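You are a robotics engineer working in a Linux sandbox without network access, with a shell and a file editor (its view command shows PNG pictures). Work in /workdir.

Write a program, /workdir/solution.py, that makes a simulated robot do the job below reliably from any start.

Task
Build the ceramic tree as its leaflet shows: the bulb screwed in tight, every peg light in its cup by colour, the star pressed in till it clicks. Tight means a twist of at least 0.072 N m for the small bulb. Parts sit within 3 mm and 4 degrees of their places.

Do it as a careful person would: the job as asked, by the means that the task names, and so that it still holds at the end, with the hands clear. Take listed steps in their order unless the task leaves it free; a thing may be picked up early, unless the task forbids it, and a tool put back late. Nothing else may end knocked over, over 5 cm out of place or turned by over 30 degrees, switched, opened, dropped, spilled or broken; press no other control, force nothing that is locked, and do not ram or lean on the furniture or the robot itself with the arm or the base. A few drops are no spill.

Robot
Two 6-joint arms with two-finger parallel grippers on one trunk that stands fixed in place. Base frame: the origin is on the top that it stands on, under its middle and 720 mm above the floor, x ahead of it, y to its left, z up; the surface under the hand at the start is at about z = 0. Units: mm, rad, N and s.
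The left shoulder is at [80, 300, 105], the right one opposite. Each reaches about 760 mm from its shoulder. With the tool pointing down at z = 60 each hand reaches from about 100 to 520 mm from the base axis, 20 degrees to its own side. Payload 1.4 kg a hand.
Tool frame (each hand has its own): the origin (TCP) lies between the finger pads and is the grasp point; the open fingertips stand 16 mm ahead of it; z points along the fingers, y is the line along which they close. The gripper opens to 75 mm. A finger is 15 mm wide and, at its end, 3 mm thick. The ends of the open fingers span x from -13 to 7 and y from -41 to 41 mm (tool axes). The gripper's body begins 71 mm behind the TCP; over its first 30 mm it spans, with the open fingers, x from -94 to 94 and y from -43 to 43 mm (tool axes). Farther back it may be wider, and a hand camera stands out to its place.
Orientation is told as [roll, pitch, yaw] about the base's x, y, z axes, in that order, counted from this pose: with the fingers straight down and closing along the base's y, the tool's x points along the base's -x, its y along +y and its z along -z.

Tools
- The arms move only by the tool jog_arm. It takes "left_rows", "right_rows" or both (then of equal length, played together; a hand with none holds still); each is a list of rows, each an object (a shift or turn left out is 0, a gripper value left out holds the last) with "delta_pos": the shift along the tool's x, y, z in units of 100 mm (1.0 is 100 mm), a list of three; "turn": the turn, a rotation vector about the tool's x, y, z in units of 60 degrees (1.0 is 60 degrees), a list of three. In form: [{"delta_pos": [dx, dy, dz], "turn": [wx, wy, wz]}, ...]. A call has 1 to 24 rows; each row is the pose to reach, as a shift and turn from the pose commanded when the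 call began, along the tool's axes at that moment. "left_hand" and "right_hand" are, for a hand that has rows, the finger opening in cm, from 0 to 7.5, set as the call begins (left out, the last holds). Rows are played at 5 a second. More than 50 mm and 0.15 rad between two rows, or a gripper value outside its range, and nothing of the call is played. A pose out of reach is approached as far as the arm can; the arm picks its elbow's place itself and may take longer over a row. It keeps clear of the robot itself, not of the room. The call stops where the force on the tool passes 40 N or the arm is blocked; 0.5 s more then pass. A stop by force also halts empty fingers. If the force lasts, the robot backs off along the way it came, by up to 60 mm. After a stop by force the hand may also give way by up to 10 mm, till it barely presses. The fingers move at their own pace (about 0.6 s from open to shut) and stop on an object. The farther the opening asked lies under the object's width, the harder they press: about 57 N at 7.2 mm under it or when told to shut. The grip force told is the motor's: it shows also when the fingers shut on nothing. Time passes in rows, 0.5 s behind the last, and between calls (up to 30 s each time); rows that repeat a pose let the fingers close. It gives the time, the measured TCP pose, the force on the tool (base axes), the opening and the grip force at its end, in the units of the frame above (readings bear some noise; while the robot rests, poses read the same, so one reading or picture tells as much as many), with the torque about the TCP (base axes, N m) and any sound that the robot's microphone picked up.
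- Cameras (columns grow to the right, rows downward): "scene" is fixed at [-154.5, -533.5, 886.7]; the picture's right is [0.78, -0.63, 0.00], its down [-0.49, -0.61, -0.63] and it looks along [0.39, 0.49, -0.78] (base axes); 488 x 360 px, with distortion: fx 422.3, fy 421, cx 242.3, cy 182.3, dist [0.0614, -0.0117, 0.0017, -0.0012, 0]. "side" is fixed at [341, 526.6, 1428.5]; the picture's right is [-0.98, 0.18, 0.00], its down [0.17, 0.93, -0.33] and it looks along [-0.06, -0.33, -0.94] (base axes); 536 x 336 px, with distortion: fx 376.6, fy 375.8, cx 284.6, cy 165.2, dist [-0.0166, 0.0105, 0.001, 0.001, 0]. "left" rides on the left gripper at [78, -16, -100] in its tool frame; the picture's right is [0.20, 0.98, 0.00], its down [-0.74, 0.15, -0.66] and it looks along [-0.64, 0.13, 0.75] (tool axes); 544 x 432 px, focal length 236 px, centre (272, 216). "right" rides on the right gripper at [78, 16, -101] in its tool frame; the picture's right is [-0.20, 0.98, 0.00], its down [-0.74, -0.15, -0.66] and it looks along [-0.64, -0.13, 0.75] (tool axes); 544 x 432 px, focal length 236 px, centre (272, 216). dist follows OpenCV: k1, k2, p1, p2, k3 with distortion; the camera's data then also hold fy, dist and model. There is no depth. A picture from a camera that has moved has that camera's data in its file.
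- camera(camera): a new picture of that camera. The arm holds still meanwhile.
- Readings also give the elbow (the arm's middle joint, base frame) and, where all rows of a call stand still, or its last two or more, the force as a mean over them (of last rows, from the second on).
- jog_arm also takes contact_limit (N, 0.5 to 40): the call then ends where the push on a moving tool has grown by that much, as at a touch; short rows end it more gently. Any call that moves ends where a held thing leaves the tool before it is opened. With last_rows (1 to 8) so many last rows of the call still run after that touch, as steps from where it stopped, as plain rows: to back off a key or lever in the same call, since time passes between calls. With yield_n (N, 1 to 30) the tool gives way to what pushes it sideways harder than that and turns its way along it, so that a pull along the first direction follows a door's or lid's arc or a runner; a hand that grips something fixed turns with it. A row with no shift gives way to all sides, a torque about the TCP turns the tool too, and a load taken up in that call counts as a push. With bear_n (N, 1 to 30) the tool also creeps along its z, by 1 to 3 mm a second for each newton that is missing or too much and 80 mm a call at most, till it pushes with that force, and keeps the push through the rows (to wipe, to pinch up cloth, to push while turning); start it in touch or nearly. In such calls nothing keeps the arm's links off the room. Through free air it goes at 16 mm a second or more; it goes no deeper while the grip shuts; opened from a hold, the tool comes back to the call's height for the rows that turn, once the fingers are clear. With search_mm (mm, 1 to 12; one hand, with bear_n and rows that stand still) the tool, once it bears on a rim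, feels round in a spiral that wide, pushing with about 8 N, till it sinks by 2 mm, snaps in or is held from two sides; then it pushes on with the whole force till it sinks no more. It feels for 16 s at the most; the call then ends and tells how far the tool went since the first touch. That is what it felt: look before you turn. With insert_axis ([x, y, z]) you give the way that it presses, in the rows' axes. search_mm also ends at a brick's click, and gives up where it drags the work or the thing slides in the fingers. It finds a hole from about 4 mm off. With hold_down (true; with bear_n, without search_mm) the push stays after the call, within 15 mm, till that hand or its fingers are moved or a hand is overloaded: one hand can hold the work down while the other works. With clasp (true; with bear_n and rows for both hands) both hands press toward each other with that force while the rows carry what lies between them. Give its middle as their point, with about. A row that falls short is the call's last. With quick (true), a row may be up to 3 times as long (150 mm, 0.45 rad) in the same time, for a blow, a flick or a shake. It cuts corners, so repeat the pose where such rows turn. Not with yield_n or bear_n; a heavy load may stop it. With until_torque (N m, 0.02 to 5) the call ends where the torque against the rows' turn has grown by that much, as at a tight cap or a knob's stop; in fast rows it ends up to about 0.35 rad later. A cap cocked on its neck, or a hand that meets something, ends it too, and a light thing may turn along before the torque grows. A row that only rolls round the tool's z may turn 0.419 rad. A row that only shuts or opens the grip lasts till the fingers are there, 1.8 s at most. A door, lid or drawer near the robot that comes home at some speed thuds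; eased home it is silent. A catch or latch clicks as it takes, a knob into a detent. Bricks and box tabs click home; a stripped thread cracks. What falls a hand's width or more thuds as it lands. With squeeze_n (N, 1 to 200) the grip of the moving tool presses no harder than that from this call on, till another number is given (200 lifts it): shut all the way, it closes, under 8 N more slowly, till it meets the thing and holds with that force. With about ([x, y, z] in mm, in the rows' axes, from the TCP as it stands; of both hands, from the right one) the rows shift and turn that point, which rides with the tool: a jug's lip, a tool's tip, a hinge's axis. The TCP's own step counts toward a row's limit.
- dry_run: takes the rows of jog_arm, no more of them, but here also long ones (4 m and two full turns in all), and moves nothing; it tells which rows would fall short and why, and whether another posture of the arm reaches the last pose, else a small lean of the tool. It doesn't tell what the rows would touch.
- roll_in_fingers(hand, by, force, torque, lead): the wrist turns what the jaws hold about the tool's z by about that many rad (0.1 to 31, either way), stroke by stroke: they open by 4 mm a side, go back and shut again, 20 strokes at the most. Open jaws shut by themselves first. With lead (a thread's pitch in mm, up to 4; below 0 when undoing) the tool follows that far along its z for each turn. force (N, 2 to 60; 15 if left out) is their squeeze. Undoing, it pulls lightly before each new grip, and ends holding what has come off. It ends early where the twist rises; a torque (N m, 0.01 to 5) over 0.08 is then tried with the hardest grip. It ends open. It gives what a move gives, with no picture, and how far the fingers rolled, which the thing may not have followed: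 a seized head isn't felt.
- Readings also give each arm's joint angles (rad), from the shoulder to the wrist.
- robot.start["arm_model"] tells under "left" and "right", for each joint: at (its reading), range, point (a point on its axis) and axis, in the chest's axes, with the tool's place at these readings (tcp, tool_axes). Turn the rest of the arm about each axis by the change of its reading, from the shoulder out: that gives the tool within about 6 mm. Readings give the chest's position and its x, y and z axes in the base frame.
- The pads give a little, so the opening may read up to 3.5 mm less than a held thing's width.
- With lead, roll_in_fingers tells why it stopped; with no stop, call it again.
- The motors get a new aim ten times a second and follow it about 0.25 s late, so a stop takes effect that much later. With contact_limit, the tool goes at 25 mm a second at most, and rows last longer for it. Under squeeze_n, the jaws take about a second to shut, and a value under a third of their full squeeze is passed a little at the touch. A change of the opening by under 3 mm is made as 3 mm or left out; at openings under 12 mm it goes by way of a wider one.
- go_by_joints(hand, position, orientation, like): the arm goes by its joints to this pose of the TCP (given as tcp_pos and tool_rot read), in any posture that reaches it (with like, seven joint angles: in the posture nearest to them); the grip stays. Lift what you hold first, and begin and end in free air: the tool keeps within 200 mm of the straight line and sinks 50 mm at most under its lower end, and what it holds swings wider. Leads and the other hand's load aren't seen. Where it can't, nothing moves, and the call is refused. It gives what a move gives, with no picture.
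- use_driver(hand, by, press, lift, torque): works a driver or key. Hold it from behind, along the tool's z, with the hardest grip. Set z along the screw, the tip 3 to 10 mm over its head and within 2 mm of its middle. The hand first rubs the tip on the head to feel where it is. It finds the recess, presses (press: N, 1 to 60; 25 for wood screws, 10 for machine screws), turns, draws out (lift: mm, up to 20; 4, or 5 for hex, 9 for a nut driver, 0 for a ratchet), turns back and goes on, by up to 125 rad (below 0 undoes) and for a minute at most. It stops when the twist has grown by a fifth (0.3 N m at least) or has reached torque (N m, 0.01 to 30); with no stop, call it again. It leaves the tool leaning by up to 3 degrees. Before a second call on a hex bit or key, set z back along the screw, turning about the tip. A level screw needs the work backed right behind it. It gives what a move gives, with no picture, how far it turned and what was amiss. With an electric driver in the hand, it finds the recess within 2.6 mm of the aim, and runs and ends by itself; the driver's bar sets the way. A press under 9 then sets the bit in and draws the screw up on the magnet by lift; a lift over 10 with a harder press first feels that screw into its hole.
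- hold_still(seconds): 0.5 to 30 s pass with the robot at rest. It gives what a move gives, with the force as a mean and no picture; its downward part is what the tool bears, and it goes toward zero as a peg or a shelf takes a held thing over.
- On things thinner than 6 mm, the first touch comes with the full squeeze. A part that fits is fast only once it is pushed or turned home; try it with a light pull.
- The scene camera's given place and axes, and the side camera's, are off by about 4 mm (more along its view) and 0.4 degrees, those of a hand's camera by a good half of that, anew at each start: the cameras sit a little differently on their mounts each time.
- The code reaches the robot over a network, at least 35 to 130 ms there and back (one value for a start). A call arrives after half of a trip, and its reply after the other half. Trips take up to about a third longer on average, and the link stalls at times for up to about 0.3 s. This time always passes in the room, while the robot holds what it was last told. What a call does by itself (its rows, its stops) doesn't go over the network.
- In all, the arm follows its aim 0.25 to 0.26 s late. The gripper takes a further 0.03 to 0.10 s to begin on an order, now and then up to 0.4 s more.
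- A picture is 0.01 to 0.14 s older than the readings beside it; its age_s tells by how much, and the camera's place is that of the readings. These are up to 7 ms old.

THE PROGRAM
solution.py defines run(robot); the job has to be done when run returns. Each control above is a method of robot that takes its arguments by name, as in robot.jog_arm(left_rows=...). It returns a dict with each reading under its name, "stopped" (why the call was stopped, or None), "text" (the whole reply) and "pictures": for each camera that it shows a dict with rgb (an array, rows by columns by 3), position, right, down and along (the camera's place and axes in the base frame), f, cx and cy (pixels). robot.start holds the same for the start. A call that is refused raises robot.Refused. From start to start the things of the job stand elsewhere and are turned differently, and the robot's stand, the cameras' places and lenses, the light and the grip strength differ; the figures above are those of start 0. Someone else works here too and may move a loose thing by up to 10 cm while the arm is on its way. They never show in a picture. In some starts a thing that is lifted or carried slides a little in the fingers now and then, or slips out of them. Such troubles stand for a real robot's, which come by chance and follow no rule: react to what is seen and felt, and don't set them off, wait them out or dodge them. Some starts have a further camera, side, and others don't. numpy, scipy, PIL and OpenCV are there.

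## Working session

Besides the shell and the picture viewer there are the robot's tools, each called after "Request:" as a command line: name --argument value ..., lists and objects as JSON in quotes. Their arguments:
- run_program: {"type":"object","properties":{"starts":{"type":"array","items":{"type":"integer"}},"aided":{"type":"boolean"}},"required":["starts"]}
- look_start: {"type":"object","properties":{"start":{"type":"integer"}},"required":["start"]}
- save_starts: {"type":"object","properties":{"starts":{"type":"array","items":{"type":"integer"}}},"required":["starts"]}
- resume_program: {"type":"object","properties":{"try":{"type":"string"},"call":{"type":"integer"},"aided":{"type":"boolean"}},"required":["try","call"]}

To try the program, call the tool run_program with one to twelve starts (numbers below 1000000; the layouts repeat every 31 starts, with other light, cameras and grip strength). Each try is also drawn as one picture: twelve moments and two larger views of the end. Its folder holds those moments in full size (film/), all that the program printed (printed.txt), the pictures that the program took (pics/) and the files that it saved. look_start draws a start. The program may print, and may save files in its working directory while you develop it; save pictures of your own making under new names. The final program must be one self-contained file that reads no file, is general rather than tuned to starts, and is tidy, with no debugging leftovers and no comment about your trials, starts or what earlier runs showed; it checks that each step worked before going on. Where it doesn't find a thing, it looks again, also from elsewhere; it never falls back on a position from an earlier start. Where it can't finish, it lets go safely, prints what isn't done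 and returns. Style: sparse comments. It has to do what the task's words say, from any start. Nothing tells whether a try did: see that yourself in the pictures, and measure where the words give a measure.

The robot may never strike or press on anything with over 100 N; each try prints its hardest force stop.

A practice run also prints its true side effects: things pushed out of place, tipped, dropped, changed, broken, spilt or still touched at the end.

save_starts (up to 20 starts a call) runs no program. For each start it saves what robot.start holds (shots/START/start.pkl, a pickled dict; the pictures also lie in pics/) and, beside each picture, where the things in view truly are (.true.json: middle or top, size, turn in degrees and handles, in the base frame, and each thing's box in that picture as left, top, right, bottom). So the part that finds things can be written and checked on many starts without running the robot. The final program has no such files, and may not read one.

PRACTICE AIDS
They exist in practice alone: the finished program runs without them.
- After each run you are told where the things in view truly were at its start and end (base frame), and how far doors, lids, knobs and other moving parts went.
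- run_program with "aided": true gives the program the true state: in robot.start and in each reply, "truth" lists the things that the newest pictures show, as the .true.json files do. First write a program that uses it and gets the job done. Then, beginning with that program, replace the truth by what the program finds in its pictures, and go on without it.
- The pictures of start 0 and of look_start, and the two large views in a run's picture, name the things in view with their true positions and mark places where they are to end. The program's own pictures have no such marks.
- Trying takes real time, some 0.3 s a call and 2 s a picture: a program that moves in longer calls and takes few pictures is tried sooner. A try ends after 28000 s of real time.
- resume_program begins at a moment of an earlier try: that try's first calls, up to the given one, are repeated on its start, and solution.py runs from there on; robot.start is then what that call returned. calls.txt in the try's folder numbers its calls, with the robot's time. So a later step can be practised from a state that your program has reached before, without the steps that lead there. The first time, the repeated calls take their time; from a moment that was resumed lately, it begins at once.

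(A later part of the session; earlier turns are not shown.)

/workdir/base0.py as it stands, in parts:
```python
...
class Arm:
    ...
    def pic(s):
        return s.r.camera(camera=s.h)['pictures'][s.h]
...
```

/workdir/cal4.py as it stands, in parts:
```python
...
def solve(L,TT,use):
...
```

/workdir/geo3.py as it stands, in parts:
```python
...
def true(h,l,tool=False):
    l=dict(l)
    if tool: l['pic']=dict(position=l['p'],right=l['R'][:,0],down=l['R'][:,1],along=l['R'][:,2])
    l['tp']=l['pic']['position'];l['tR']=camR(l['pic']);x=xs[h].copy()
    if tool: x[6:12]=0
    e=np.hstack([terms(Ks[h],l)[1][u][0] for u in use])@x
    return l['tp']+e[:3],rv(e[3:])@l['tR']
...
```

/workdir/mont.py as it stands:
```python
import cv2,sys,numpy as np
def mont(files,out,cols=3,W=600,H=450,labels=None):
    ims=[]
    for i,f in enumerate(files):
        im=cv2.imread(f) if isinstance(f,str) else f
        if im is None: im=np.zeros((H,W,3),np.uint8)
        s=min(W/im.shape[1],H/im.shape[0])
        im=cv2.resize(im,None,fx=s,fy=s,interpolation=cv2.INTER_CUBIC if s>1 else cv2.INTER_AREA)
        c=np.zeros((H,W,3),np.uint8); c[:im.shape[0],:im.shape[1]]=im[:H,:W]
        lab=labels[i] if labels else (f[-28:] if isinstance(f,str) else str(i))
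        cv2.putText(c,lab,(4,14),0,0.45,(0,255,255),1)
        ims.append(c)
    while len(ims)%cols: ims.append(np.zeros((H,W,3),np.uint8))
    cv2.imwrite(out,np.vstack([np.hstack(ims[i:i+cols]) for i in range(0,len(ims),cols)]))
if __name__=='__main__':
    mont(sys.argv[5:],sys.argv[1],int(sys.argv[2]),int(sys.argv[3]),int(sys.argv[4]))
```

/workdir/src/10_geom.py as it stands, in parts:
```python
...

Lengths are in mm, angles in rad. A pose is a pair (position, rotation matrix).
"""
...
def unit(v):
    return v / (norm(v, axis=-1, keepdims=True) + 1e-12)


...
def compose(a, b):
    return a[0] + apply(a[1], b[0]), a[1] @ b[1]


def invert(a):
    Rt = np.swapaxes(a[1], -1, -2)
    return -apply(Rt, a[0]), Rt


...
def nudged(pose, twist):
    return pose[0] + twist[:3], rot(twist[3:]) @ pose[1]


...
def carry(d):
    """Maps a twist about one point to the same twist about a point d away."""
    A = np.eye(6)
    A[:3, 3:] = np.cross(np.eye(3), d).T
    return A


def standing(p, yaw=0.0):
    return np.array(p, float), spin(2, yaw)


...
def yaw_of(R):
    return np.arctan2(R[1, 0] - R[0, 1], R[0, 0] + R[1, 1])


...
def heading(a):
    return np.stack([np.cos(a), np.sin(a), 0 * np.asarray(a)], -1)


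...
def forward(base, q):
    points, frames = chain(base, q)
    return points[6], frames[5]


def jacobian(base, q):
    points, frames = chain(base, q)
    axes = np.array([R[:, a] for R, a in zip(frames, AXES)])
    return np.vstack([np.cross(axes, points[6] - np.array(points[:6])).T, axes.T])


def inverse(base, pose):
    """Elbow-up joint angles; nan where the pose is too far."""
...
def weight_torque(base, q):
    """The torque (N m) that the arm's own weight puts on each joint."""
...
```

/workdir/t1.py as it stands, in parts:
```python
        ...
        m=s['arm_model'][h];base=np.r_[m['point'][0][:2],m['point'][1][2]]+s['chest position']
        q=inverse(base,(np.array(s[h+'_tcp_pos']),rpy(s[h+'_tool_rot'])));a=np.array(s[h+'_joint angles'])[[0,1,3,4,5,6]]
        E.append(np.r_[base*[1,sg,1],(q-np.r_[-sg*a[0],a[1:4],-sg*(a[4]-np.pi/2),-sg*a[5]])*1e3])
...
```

```bash
cd /workdir && cat e1.py; echo ----; cat e5.py; echo ----; cat runs/007_start0/printed.txt | head -40; echo ---; head -30 runs/010_start26/printed.txt | cut -c1-220; python3 - <<'E'
import json,glob,collections
for f in sorted(glob.glob('shots/*/pics/*.true.json')):
    for o in json.load(open(f))['things']:
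        if o['name'] in('tree stand',) and 'side' in f: print(f[6:9],o['centre'],o['size'],o['yaw'],end=' | ')
E
```

```text
def run(robot):
    L=Arm(robot,'left'); log=[]
    def rec(tag):
        qc=L.k.ik(L.cp,L.cR,L.q)
        log.append(dict(tag=tag,t=L.t,qc=qc,q=L.q,p=L.p,R=L.R,cp=L.cp,cR=L.cR,F=L.F,M=L.M))
        return qc
    r=L.goj([330,250,170],rpy2R([0,-0.35,0])); print(r['text'][:600]); qc=rec('goj'); print(qc-L.q, L.k.fk(L.q)[0]-L.p)
    for i in range(4):
        L.take(robot.hold_still(seconds=0.5)); rec('h'); print(L.t,qc-L.q)
    q0=qc.copy()
    for j in range(6):
        for d in [.1,.09,.08,.07,.06,.05,.04,.03,.02,.01,0,-.01,-.02,-.03,-.04,-.042,-.044,-.046,-.048,-.05,-.1,0]:
            q=q0.copy();q[j]+=d
            L.move(*L.k.fk(q)); rec(f'a{j}')
            if d in(.1,.0,-.04,-.05,-.1):
                L.take(robot.hold_still(seconds=1.0)); rec(f'b{j}')
    pickle.dump(log,open('log.pkl','wb'))
----
def run(robot):
    L=Arm(robot,'left'); log=[]; rng=np.random.default_rng(0)
    def play(qs):
        P=[L.k.fk(q) for q in qs]; L.take(robot.jog_arm(left_rows=L.rows(P))); L.cp,L.cR=P[-1]
        return L.k.ik(L.p,L.R,L.q)
    L.goj([340,200,130],rpy2R([0,-0.2,-0.3])); qc=L.k.ik(L.cp,L.cR,L.q)
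    band=np.array([8,18,-18,-18,18,18])*1e-3
    def deg(q): return play([q+band*k*(-1)**i for i,k in enumerate([1,2,2,1.9,1.9,1.7,1.7,1.5,1.5,1.3,1.3,1.1,1.1,.9,.9,0,0])])
    E=[]
    for i in range(6):
        qq=qc+rng.normal(0,.012,6); E.append(qq-deg(qq))
    print('degauss\n',np.array(E)*1e3); e0=np.mean(E,0); q=L.k.ik(L.p,L.R,L.q)
    for n in(1,2):
        print('pulse rows',n)
        for k in(1,1.2,1.4,1.6,1.8,2,2.3,2.6,3,3.5):
            o=[]
            for s in(1,1,-1,-1):
                q1=play([q+e0+s*k*band]*n+[q+e0]); o.append((q1-q)*1e3*s*np.sign(band)); log.append((n,k,s,q,q1)); q=q1
            print(k,'  '.join(' '.join(f'{v:4.1f}' for v in c)+' |' for c in np.array(o).T))
    pickle.dump(log,open('log.pkl','wb'))
----
Traceback (most recent call last):
  File "solution.py", line 71, in run
    L.move([380,120,130],rpy2R([0,0,yaw]),hold=3,hand=75); aim(190,250);shot(f'{yaw} open')
    ~~~~~~^^^^^^^^^^^^^^^^^^^^^^^^^^^^^^^^^^^^^^^^^^^^^^^
  File "solution.py", line 51, in move
    r=s.r.jog_arm(**a,**kw); s.cp,s.cR=p,R
Refused: the rows must be a list of 1 to 24 entries
---
degauss
 [[ 0.383 -6.292 -2.556  1.592  2.605  1.147]
 [ 1.645  3.625 -8.494 -3.029  0.943 -1.431]
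 [-1.925 -5.586 -9.734  3.15  -2.115 -3.698]
 [ 1.84   6.767 -0.736  2.724  1.592  2.987]
 [ 0.188 -6.111 -3.953 -4.514  0.597 -0.9  ]
 [-3.944 -7.279  0.607  0.585 -0.586 -3.487]]
pulse rows 1
1  1.0 -0.0 -0.8 -0.7 |   0.4  0.1 -0.5  0.1 |   0.4  0.1 -0.6  0.5 |  -0.0 -0.1  2.0 -0.4 |  -0.2  2.4  0.3 -0.1 |  -1.0  1.9  1.2 -0.7 |
1.2  2.1  1.5  0.2 -0.2 |  -0.8 -0.3 -0.6 -0.1 |   4.6  8.6 -1.9 -0.2 |   0.5  0.8  4.1  2.0 |   1.7  5.2  4.6  1.1 |   2.0  3.4  2.1 -0.3 |
1.4  1.0  1.5  0.4  0.5 |   1.4 -3.0  1.9  1.8 |   1.5 -4.2  1.7  1.4 |   0.7  7.0  0.0  4.2 |   3.2  2.6  2.9  2.9 |   1.0  1.4  4.3  3.4 |
1.6 -1.6  1.4  1.4  6.2 |  -0.2  0.4  1.2  2.2 |  -0.7  1.8  5.5  3.9 |   4.3  3.2  0.4  1.9 |   4.9  6.0  4.0  7.4 |   3.3  3.3  3.3  6.0 |
1.8 -0.4  2.0  0.9  1.2 |   0.5  0.0  8.0  1.2 |   1.1  1.8  5.6  1.6 |   6.1  2.8  6.9  2.4 |   7.2  7.1  7.5  3.8 |  -0.5  3.9  5.8  3.1 |
2  0.2 -1.8  2.0 -2.1 |   6.9 10.7  1.4  1.2 |   8.3 17.9  1.2  1.4 |   8.2  2.5  7.8  9.6 |   8.5  6.2  6.9  5.0 |   5.0  3.0  6.8  2.7 |
2.3  2.2  0.2  1.1  3.1 |   4.7  6.8 14.5  8.2 |  10.1 13.4 12.1  7.7 |  11.1  0.9 11.7 10.1 |  10.2  7.3  9.6  8.4 |  10.8  7.9  8.8  8.8 |
2.6  5.4  6.6  1.1  6.5 |   7.3  6.1 17.3  3.9 |  16.5  8.7 20.9  6.0 |  10.1  7.6 12.6 11.2 |  13.4 10.3 12.3 12.2 |  10.9 11.1  9.6 11.1 |
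3  2.1  0.6  3.0  2.7 |  15.6 12.0 20.3 11.9 |  19.7 17.5 21.2 13.0 |  17.1 11.8 17.1 16.2 |  12.2  9.6 12.7 12.6 |  13.6 10.1 14.4 12.2 |
3.5  1.3  5.4  6.1  3.6 |  14.6 13.2 25.5 20.6 |  14.5 20.3 17.1 19.9 |  22.4 12.9 23.2 18.0 |  13.0 13.2 16.1 15.2 |  12.8 11.7 16.4 10.2 |
pulse rows 2
1  1.4 -0.6  0.2 -0.3 |  -1.9 -0.7  4.1  1.3 |   1.6  0.0  5.6  1.7 |   4.3  6.0  2.2  0.4 |   6.1  4.3  6.4  5.0 |   3.3  4.2  5.1 -0.3 |
1.2  3.1  1.9 -0.3  2.5 |   3.1  3.0  5.6  6.8 |   5.1  3.5  7.9  4.9 |   5.6  6.3  2.4  3.5 |   7.5  5.0  5.7  7.9 |   8.7  6.6  5.5  7.3 |
1.4  0.1 -0.5  4.0  4.7 |   5.5  9.4  1.6  0.9 |   6.6 12.4  1.2  1.3 |   7.6  4.7 11.9  6.3 |   5.6  6.8 10.1  9.6 |   4.8  5.2  9.5  9.4 |
1.6 -1.2 -0.8  5.0  5.6 |  14.4 13.3  7.3 11.9 |  17.8 20.9  6.8 13.1 |  10.3  6.0 12.0  8.7 |  11.2  9.4 12.3  9.1 |   6.5  3.0 14.4 15.1 |
1.8 -1.3  3.4  1.7  3.4 |  14.2  3.8 20.2 14.2 |  17.2  6.9 21.1 14.5 |  15.8 13.5 12.5 13.6 |  13.1 11.1 13.7 13.7 |  10.3 12.8 15.0 12.9 |
2  1.2  2.1  4.1  2.0 |  15.3 14.6 17.6 18.2 |  18.0 16.4 17.5 15.5 |  15.2 11.8 13.7 13.6 |  10.7 13.7  9.8 15.3 |  12.7 11.6 15.3 11.6 |
2.3  7.1  4.0  8.9 -0.9 |  16.0 16.8 19.3 17.7 |  19.3 17.7 15.3 12.2 |  15.6 16.7 19.5 22.4 |  14.9  9.8 17.6  7.7 |  16.3 14.2 17.0  8.7 |
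2.6 10.6 12.0  7.2  7.2 |  20.8 21.3 18.7 20.2 |  17.3 21.8 18.9 21.8 |  22.2 15.8 18.0 14.1 |  17.6 16.2 16.9 12.8 |  21.6 18.0 20.0 19.3 |
3 -2.4  4.2  9.6 10.3 |  25.9  7.8 10.3 11.3 |  30.2 13.5  4.1  8.1 |  18.5 16.8 21.7 18.0 |  13.3 13.8 14.7 15.4 |  10.1 13.4 16.6 17.4 |
3.5  5.1  2.9  7.8  8.6 |  21.1 27.3 22.8 13.6 |  25.9 28.5 27.4 15.7 |  21.0 18.2 14.7 21.0 |  17.5 15.5 19.1 18.1 |  17.3 14.9 26.3 23.5 |
14/ [245.0, 137.0, 33.0] [104.0, 104.0, 46.0] -90.0 | 15/ [295.0, 87.0, 33.0] [104.0, 104.0, 46.0] -90.0 | 16/ [245.0, 87.0, 33.0] [104.0, 104.0, 46.0] -90.0 | 18/ [295.0, 137.0, 33.0] [104.0, 104.0, 46.0] -90.0 | 19/ [295.0, 87.0, 33.0] [104.0, 104.0, 46.0] -90.0 | 20/ [295.0, 87.0, 33.0] [104.0, 104.0, 46.0] -90.0 | 22/ [295.0, 87.0, 33.0] [104.0, 104.0, 46.0] -90.0 | 24/ [295.0, 87.0, 33.0] [104.0, 104.0, 46.0] -90.0 | 30/ [295.0, 87.0, 33.0] [104.0, 104.0, 46.0] -90.0 | 35/ [295.0, 87.0, 33.0] [104.0, 104.0, 46.0] -90.0 | 36/ [295.0, 87.0, 33.0] [104.0, 104.0, 46.0] -90.0 | 39/ [295.0, 87.0, 33.0] [104.0, 104.0, 46.0] -90.0 | 
```

```bash
cd /workdir && cat > src/20_sight.py <<'E'
# ---------------------------------------------------------------- pictures

WOOD, TABLE, PALE, GREY, DARK, GREEN, RED, ORANGE, YELLOW, BLUE, SEEN = (1 << k for k in range(11))
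BACKGROUND = WOOD | TABLE | PALE | GREEN | RED | ORANGE | YELLOW | BLUE
EDGE_NOISE = 0.5


def classify(rgb, gripper):
    """Colour classes as bits. The gripper's grey is the reference for cast and brightness."""
    r, g, b = np.moveaxis(np.log(cv2.GaussianBlur(rgb, (0, 0), 0.7) + 4) - np.log(gripper + 4), -1, 0)
    warm, green, light = r - b, g - (r + b) / 2, (r + g + b) / 3
    hue = green - 0.33 * warm
    classes = {
        WOOD: (warm > 0.33) & (warm < 0.9) & (green > -0.1) & (green < 0.17),
        TABLE: (warm < -0.04) & (warm > -0.4) & (abs(green - 0.04) < 0.08) & (light > 0.1),
        PALE: (abs(warm - 0.13) < 0.22) & (abs(green - 0.03) < 0.12) & (light > 0.65),
        GREY: (abs(warm) < 0.3) & (abs(green) < 0.12),
        DARK: (light < 0.45) & (abs(warm) < 0.3) & (abs(green) < 0.15),
        GREEN: (green > 0.2) & (warm < 0.45) & (warm > -0.7),
        RED: (warm > 0.6) & (green < -0.19),
        ORANGE: (warm > 0.98) & (green > -0.15) & (hue < -0.17),
        YELLOW: (warm > 0.75) & (green > 0.2) & (hue > -0.12),
        BLUE: (warm < -0.45) & (green < 0.15),
    }
    return sum(bit * mask.astype('u2') for bit, mask in classes.items()) | SEEN


def sample(image, pixels, how=cv2.INTER_NEAREST):
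    return cv2.remap(image, np.clip(pixels, -9, 9999).astype('f4'), None, how)


def curve(points, inside, outside, size=np.inf):
    """Edge rows (point, tangent, colours, size) of a loop that runs anticlockwise as it is seen."""
    tangents = unit(np.roll(points, -1, 0) - np.roll(points, 1, 0))
    return np.c_[points, tangents, np.tile([inside, outside, size], (len(points), 1))]


def circle(radius, z, count, middle=(0, 0, 0)):
    return radius * heading(np.arange(count) * 2 * np.pi / count) + z * UP + middle


class View:
    """A hand camera's picture, and the arm's state when it was taken."""

    def __init__(self, picture, gripper, arm, state):
        self.rgb = picture['rgb'].astype('f4')
        self.labels = classify(self.rgb, gripper)
        self.f, self.centre = picture['f'], (np.array(self.labels.shape[::-1]) - 1) / 2
        self.arm, self.state = arm, state
        self.eye = arm.eye(state)

    def project(self, points):
        c = (points - self.eye[0]) @ self.eye[1]
        return np.where(c[..., 2:] > 20, self.centre + self.f * c[..., :2] / np.maximum(c[..., 2:], 20), -1e4)

    def ground(self, pixel, z):
        """Where a pixel's ray meets a level plane."""
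        ray = self.eye[1] @ np.r_[(pixel - self.centre) / self.f, 1]
        return self.eye[0] + ray * (z - self.eye[0][2]) / min(ray[2], -1e-3)

    def colours(self, points):
        return sample(self.labels, self.project(points))

    def match(self, edges, pose, reach):
        """Pairs edge rows with the picture's edges within reach (px) that part the right colours."""
        points = pose[0] + edges[:, :3] @ pose[1].T
        pixels = self.project(points)
        keep = (abs(pixels - self.centre) < self.centre + reach - 4).all(1)
        keep &= edges[:, 8] * self.f > reach * norm(points - self.eye[0], axis=1)
        if not keep.any():
            return np.zeros((0, 7))
        edges, points, pixels = edges[keep], points[keep], pixels[keep]
        along = unit(self.project(points + 0.1 * edges[:, 3:6] @ pose[1].T) - pixels)
        out = along[:, ::-1] * [-1, 1]
        steps = np.arange(-reach - 3, reach + 3.1, 0.5)
        lines = pixels[:, None] + steps[:, None] * out[:, None]
        rgb = sum(sample(self.rgb, lines + k * along[:, None], cv2.INTER_CUBIC) for k in (-0.6, 0.6)) / 2
        slope = norm(rgb[:, 3:-7] + rgb[:, 4:-6] - rgb[:, 6:-4] - rgb[:, 7:-3], axis=2) / 3
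        before, at, after = slope[:, :-2], slope[:, 1:-1], slope[:, 2:]
        labels = sample(self.labels, lines)
        inside, outside = (labels & edges[:, k:k + 1].astype('u2') > 0 for k in (6, 7))
        good = (at >= before) & (at > after) & (at > 4) & (labels[:, :-12] & labels[:, 12:] & SEEN > 0)
        good &= (inside[:, 3:-9] | inside[:, 1:-11]) & (outside[:, 9:-3] | outside[:, 11:-1])
        best = (good * at / (1 + (steps[6:-6] / reach) ** 2)).argmax(1)
        pick = np.arange(len(best)), best
        peak = (before[pick] - after[pick]) / np.minimum(before[pick] - 2 * at[pick] + after[pick], -1e-6)
        found = pixels + (steps[6:-6][best] + peak / 4)[:, None] * out
        return np.c_[edges[:, :3], (found - self.centre) / self.f, out][good[pick]]

    def misses(self, pairs, pose):
        """Each pair's miss in px, and its slopes by a twist of the pose."""
        levers, out = pairs[:, :3] @ pose[1].T, pairs[:, 5:]
        c = (pose[0] + levers - self.eye[0]) @ self.eye[1]
        flat = c[:, :2] / c[:, 2:]
        slopes = (np.c_[out, -(out * flat).sum(1)] * self.f / c[:, 2:]) @ self.eye[1].T
        return self.f * ((flat - pairs[:, 3:5]) * out).sum(1), np.c_[slopes, np.cross(levers, slopes)]

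    def equations(self, pairs, pose, tolerance):
        miss, J = self.misses(pairs, pose)
        weights = 1 / ((1 + (miss / tolerance) ** 2) * EDGE_NOISE) ** 2
        return J.T @ (J * weights[:, None]), J.T @ (weights * miss)


def tolerances(reach):
    return [max(0.45, reach / k) for k in (1.5, 3, 5)]


E
cat > src/40_calib.py <<'E'
# ---------------------------------------------------------------- calibration

# An arm's errors: base twist, joint offsets, sag by weight, give by strain, play, camera twist.
ARM_DOUBT = np.r_[12, 12, 4, [0.02] * 3, [0.04] * 6, 1e-4, [0.003] * 2, [0.02] * 3,
                  [0.2] * 6, [0.003] * 6, [2] * 3, [0.004] * 3]
BOARD_DOUBT = np.array([40, 40, 0.01, 1e-5, 1e-5, 0.1])
VIEW_DOUBT = np.array([0.3, 0.3, 0.3, 0.001, 0.001, 0.001])


class Linkage:
    """Where an arm's tool and camera truly are at given joint readings."""

    def __init__(self, base, mount):
        self.base, self.mount = base, mount
        self.errors = np.zeros(len(ARM_DOUBT))

    def footing(self):
        return self.base + self.errors[:3], rot(self.errors[3:6])

    def causes(self, q, strain=0.0, play=0.0):
        return np.stack(np.broadcast_arrays(1.0, weight_torque(self.base, q), strain, play), -2)

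    def bent(self, q, *load):
        return q + (self.causes(q, *load) * self.errors[6:30].reshape(4, 6)).sum(-2)

    def tool(self, q, *load):
        return compose(self.footing(), forward(0, self.bent(q, *load)))

    def joints(self, pose):
        """The readings at which the tool truly has this pose."""
        bent = inverse(0, compose(invert(self.footing()), pose))
        q = bent
        for _ in range(2):
            q = q + bent - self.bent(q)
        return q

    def eye(self, state):
        return compose(self.tool(*state), nudged(self.mount, self.errors[30:]))

    def eye_slopes(self, state):
        (p, R), eye = self.tool(*state), self.eye(state)[0]
        J = carry(eye - p) @ np.kron(np.eye(2), self.footing()[1]) @ jacobian(0, self.bent(*state))
        return np.hstack([carry(eye - self.footing()[0]), *(J * c for c in self.causes(*state)),
                          np.kron(np.eye(2), R)])


class Calibration:
    """Learns both arms' errors and the boards' places from the boards' edges."""

    def __init__(self, arms, boards):
        self.arms, self.boards = arms, boards
        self.guesses = [board.pose for board in boards]
        self.information = np.diag(np.r_[np.tile(ARM_DOUBT, 2), np.tile(BOARD_DOUBT, 2)] ** -2.0)
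        self.values = np.zeros(len(self.information))
        n = len(ARM_DOUBT)
        self.slots = {arms[0]: slice(0, n), arms[1]: slice(n, 2 * n),
                      boards[0]: slice(2 * n, 2 * n + 6), boards[1]: slice(2 * n + 6, 2 * n + 12)}

    def adopt(self, x, views):
        n = len(self.values)
        self.values = x[:n].copy()
        for arm in self.arms:
            arm.errors = self.values[self.slots[arm]]
        for board, guess in zip(self.boards, self.guesses):
            board.pose = nudged(guess, x[self.slots[board]])
        for view, own in zip(views, x[n:].reshape(-1, 6)):
            view.eye = nudged(view.arm.eye(view.state), own)

    def learn(self, views, reaches):
        """Returns the share of the edges found that agree with the result."""
        n = len(self.values)
        first = np.r_[self.values, np.zeros(6 * len(views))]
        prior = np.diag(np.r_[np.zeros(n), np.tile(VIEW_DOUBT, len(views)) ** -2.0])
        prior[:n, :n] = self.information
        x = first.copy()
        for reach in reaches:
            found = [(k, view, board, view.match(board.shape.edges(view, board.pose), board.pose, reach))
                     for k, view in enumerate(views) for board in self.boards]
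            found = [item for item in found if len(item[3]) >= 8]
            for tolerance in tolerances(reach):
                H, g = prior.copy(), prior @ (x - first)
                slopes = [view.arm.eye_slopes(view.state) for view in views]
                for k, view, board, pairs in found:
                    lever = -carry(board.pose[0] - view.eye[0])
                    B = np.zeros((6, len(x)))
                    B[:, self.slots[board]] = np.eye(6)
                    B[:, self.slots[view.arm]] = lever @ slopes[k]
                    B[:, n + 6 * k:n + 6 * k + 6] = lever
                    Hk, gk = view.equations(pairs, board.pose, tolerance)
                    H += B.T @ Hk @ B
                    g += B.T @ gk
                x -= np.linalg.solve(H, g)
                self.adopt(x, views)
        self.information = H[:n, :n] - H[:n, n:] @ np.linalg.solve(H[n:, n:], H[n:, :n])
        misses = [view.misses(pairs, board.pose)[0] for _, view, board, pairs in found]
        return np.mean(abs(np.concatenate(misses + [[9]])) < 0.7)


E
cat > src/30_shapes.py <<'E'
# ---------------------------------------------------------------- shapes

BOARD_TOP = 10.0


class Board:
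    """A wooden board with a rack of peg holes."""

    def __init__(self, half, holes):
        self.half, self.holes = np.array(half, float), np.array(holes, float)

    def edges(self, view, pose):
        eye = (view.eye[0] - pose[0]) @ pose[1]
        rows = [curve(circle(3.15, 21.5, 10, (*hole, 0)), SEEN & 0 | DARK, WOOD, 3) for hole in self.holes]
        for k in range(4):
            out, along = heading(k * np.pi / 2), heading((k + 1) * np.pi / 2)
            wide, long = self.half[k % 2], self.half[1 - k % 2]
            z = 2.3 if eye @ out > wide else BOARD_TOP
            points = wide * out + np.arange(9 - long, long - 6, 6)[:, None] * along + z * UP
            rows.append(curve(points, WOOD, TABLE)[1:-1])
        return np.vstack(rows)


WORK_BOARD = Board((155, 225), [(-85, 40 * k - 30) for k in range(6)])
PARTS_BOARD = Board((150, 150), [(-100, 125 - 40 * k) for k in range(7)])


class Thing:
    def __init__(self, shape, pose):
        self.shape, self.pose = shape, pose


E
cat > dev.py <<'E'
import glob,pickle,time,json,sys
exec(''.join(open(f).read() for f in sorted(glob.glob('/workdir/src/*.py'))))
from mont import mont
np.set_printoptions(precision=3,suppress=True,linewidth=200)
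def campose(pic): return np.array(pic['position'],float),Rotation.from_matrix(np.array([pic['right'],pic['down'],pic['along']]).T).as_matrix()
def toolpose(r,h): return np.array(r[h+'_tcp_pos'],float),Rotation.from_euler('xyz',r[h+'_tool_rot']).as_matrix()@DOWNWARD
PAL={WOOD:(60,110,150),TABLE:(150,130,90),DARK:(50,50,50),PALE:(255,255,255),GREEN:(0,160,0),RED:(0,0,255),ORANGE:(0,128,255),YELLOW:(0,255,255),BLUE:(255,0,0)}
def labimg(v):
    o=np.zeros(v.labels.shape+(3,),'u1');o[:]=(255,0,255)
    for b,c in PAL.items(): o[v.labels&b>0]=c
    return o
def overlay(v,items,sc=2,reach=2,box=None):
    im=cv2.resize(v.rgb[...,::-1].clip(0,255).astype('u1'),None,fx=sc,fy=sc,interpolation=cv2.INTER_CUBIC)
    def dot(u,c,r=12):
        if abs(u).max()<900: cv2.circle(im,tuple(int(a) for a in ((u+.5)*sc-.5)*16),r,c,-1,cv2.LINE_AA,4)
    for sh,pose in items:
        E=sh.edges(v,pose)
        for u in v.project(pose[0]+E[:,:3]@pose[1].T): dot(u,(255,0,255))
        for p in v.match(E,pose,reach): dot(p[3:5]*v.f+v.centre,(255,255,0),14)
    if box is not None:
        c,r=box; u=((v.project(np.array(c,float))+.5)*sc).astype(int); r=int(r*sc)
        im=cv2.copyMakeBorder(im,r,r,r,r,cv2.BORDER_CONSTANT); u=np.clip(u,0,[im.shape[1]-2*r,im.shape[0]-2*r]); im=im[u[1]:u[1]+2*r,u[0]:u[0]+2*r]
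    return im
E
cat > t2.py <<'E'
from dev import *
v=np.random.randn(3);d=np.random.randn(3);w=np.random.randn(3); print('carry ok',np.allclose((carry(d)@np.r_[v,w])[:3],v+np.cross(w,d)))
def canon(q,s): return np.array([-s*q[0],q[1],q[2],q[3],-s*(q[4]-np.pi/2),-s*q[5]])
def load(st,n=36):
    D=pickle.load(open(f'runs/006_start{st}/log.pkl','rb'));S=D['start'];arms=[];V=[]
    for h,s in(('left',1),('right',-1)):
        a=Linkage(np.array([60,300.*s,105]),compose(invert(toolpose(S,h)),campose(S['pictures'][h])));arms.append(a)
        g=S['pictures'][h]['rgb'][345:420,190:370].mean((0,1)).astype('f4')
        for l in [l for l in D['log'] if l['h']==h][:n]:
            q=inverse(a.base,compose(campose(l['pic']),invert(a.mount))); e=canon(l['qc'],s)-q
            V.append(View(l['pic'],g,a,(q,e,np.clip(e/.006,-1,1))))
    return arms,V
if __name__=='__main__':
  for st in(0,26,5):
    arms,V=load(st,12); B=[Thing(WORK_BOARD,standing([330,260,0])),Thing(PARTS_BOARD,standing([350,-320,0]))]
    C=Calibration(arms,B);t=time.time(); print(st,C.learn(V,(60,30,14,6,3,2)),time.time()-t,[(b.pose[0],yaw_of(b.pose[1])) for b in B])
    for a in arms: print(a.errors[:3],(a.errors[3:30]*1e3).round(1),a.errors[30:33],(a.errors[33:]*1e3).round(1))
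    if st==0: mont([f(v) for v in (V[0],V[3],V[14]) for f in (lambda v:overlay(v,[(b.shape,b.pose) for b in B]),labimg)],'v/a.png',2,760,600)
E
python3 t2.py
```

```text
carry ok True
0 0.9860875466576179 1.0455715656280518 [(array([348.871, 246.19 ,  -0.   ]), np.float64(0.0009173626748077786)), (array([ 369.533, -338.935,    0.   ]), np.float64(0.0010439768758948357))]
[-0.72   2.181 -3.056] [ -1.7 -18.3   0.9   3.6   7.9 -14.4  30.9  15.7  11.3   0.    0.1   1.6   4.3  13.5  -5.3  19.2 -85.   32.8 102.2 -96.9 -12.1  -2.9  -0.4  -1.3  -0.9   0.3  -1.3] [0.336 0.734 0.446] [-0.5 -2.5 -0.3]
[-2.736  0.766  1.184] [   2.3  -12.3    2.7   10.8   -0.7    4.7    8.4   31.9   53.1    0.     0.9    0.6    6.1   15.     3.1 -125.4   -2.2   31.4  -70.2  -98.  -205.6   -2.3   -0.1    0.1    0.3   -1.     1.2] [ 3.263 -2.066 -0.632] [-3.3 -1.8  1.7]
26 0.9940546967895363 1.052058219909668 [(array([293.929, 244.538,   0.   ]), np.float64(-0.0017025056727457534)), (array([ 312.987, -340.853,   -0.   ]), np.float64(-0.0018447961631719461))]
[ 1.64   0.581 -2.45 ] [  -1.9  -17.5   -2.    -7.8    6.7    4.7   47.7  -23.6  -15.8    0.     0.1   -0.3    5.2   17.8   -6.1   -8.   -49.    -6.9  -25.7    2.9 -212.1   -1.9    0.    -0.6    0.    -0.1    0.9] [ 0.284 -1.273 -0.928] [3.3 1.3 0.4]
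[ 4.937  2.687 -0.281] [ -2.8 -19.9   2.5  10.    2.3  11.   53.8  48.4  19.7   0.    1.3   0.8   9.5  12.2   5.8 -74.5 -67.9  41.6  54.3  -4.4 -56.2  -2.4  -0.   -0.1  -0.6  -1.8  -0.4] [ 2.925 -0.708  0.006] [-0.1  0.5  0.7]
5 0.9844202898550725 1.057568073272705 [(array([355.331, 247.438,   0.001]), np.float64(0.006842798119300275)), (array([ 374.212, -335.139,   -0.001]), np.float64(0.019906769476053948))]
[-3.199  1.767 -0.342] [  -1.9  -13.9   -0.2   -0.7    5.    -3.8   -5.7  -25.6  -59.     0.     0.1    0.3    5.2   15.8   -5.3  -18.6  -64.9  -32.3  -32.6 -115.7  -98.8   -3.5    0.4    0.1    0.1    0.4    0.2] [-2.18  -0.646 -0.392] [ 1.2 -1.8 -0.1]
[-1.259  0.727  2.485] [ -5.1 -14.1  -0.9  -3.4   4.6   2.6 -20.2 -38.5 -29.2   0.    0.7   0.1   9.5  14.8  15.8 -87.6   7.9 -46.6 -61.6 -73.4  24.9  -2.   -0.5   0.9   0.3  -0.8  -1.2] [ 3.317  3.016 -2.122] [ 2.9 -0.5 -1.6]
```

View /workdir/v/a.png

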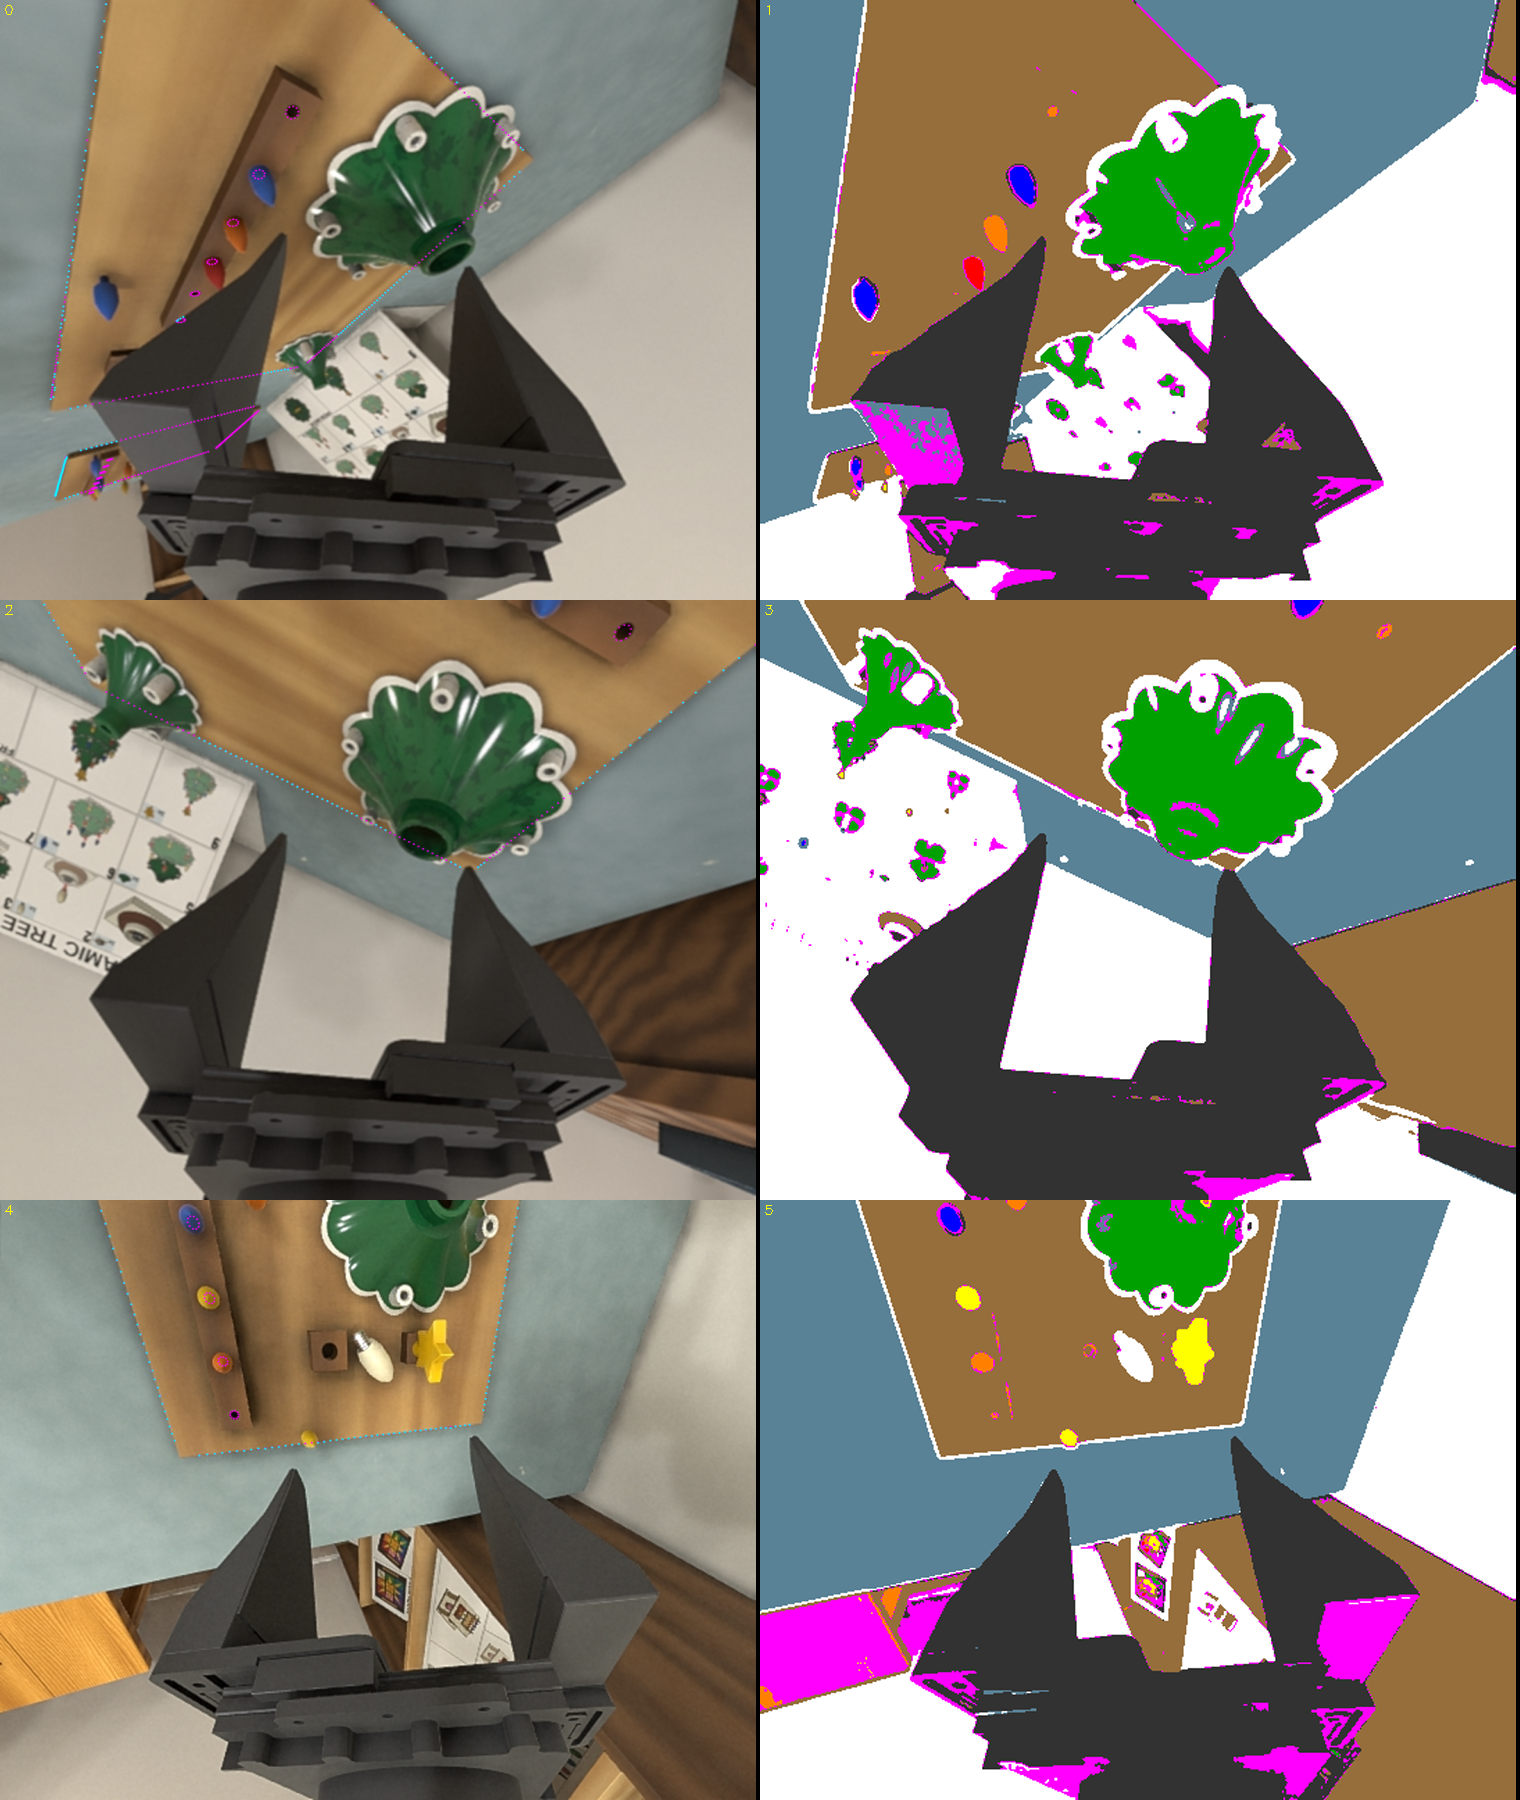

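```bash
cd /workdir && cat > t3.py <<'E'
from dev import *
import collections
best=collections.defaultdict(list)
for s in range(40):
    for h in('left','right'):
        for o in json.load(open(f'shots/{s}/pics/000_{h}.true.json'))['things']:
            b=o['box']
            if b[0]<8 or b[1]<8 or b[2]>536 or b[3]>250: continue
            k=('peg' if 'peg' in o['name'] else o['name'],o['tilt']>45)
            best[k].append((max(b[2]-b[0],b[3]-b[1]),s,h,b,o))
ims=[];lab=[]
for k,n in((('peg',True),3),(('peg',False),3),(('small bulb',True),3),(('small bulb',False),1),(('yellow star',False),2)):
    for sz,s,h,b,o in sorted(best[k],key=lambda a:-a[0])[:n]:
        im=cv2.imread(f'shots/{s}/pics/000_{h}.png');c=((b[0]+b[2])/2,(b[1]+b[3])/2);r=int(sz*.65+8)
        ims.append(cv2.getRectSubPix(im,(2*r,2*r),c));lab.append(f"{s} {o['centre']} y{o['yaw']} t{o['tilt']}")
print(collections.Counter((a[4]['yaw'],a[4]['centre'][2],tuple(a[4]['foot_top_z'])) for a in best['yellow star',False]))
print(collections.Counter((a[4]['tilt'],a[4]['centre'][2]) for a in best['small bulb',True]+best['small bulb',False]))
print(collections.Counter((a[4]['tilt'],a[4]['centre'][2]) for a in best['peg',True]))
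mont(ims,'v/a.png',4,360,360,lab)
E
python3 t3.py
```

```text
Traceback (most recent call last):
  File "/workdir/t3.py", line 7, in <module>
    b=o['box']
      ~^^^^^^^
KeyError: 'box'
```

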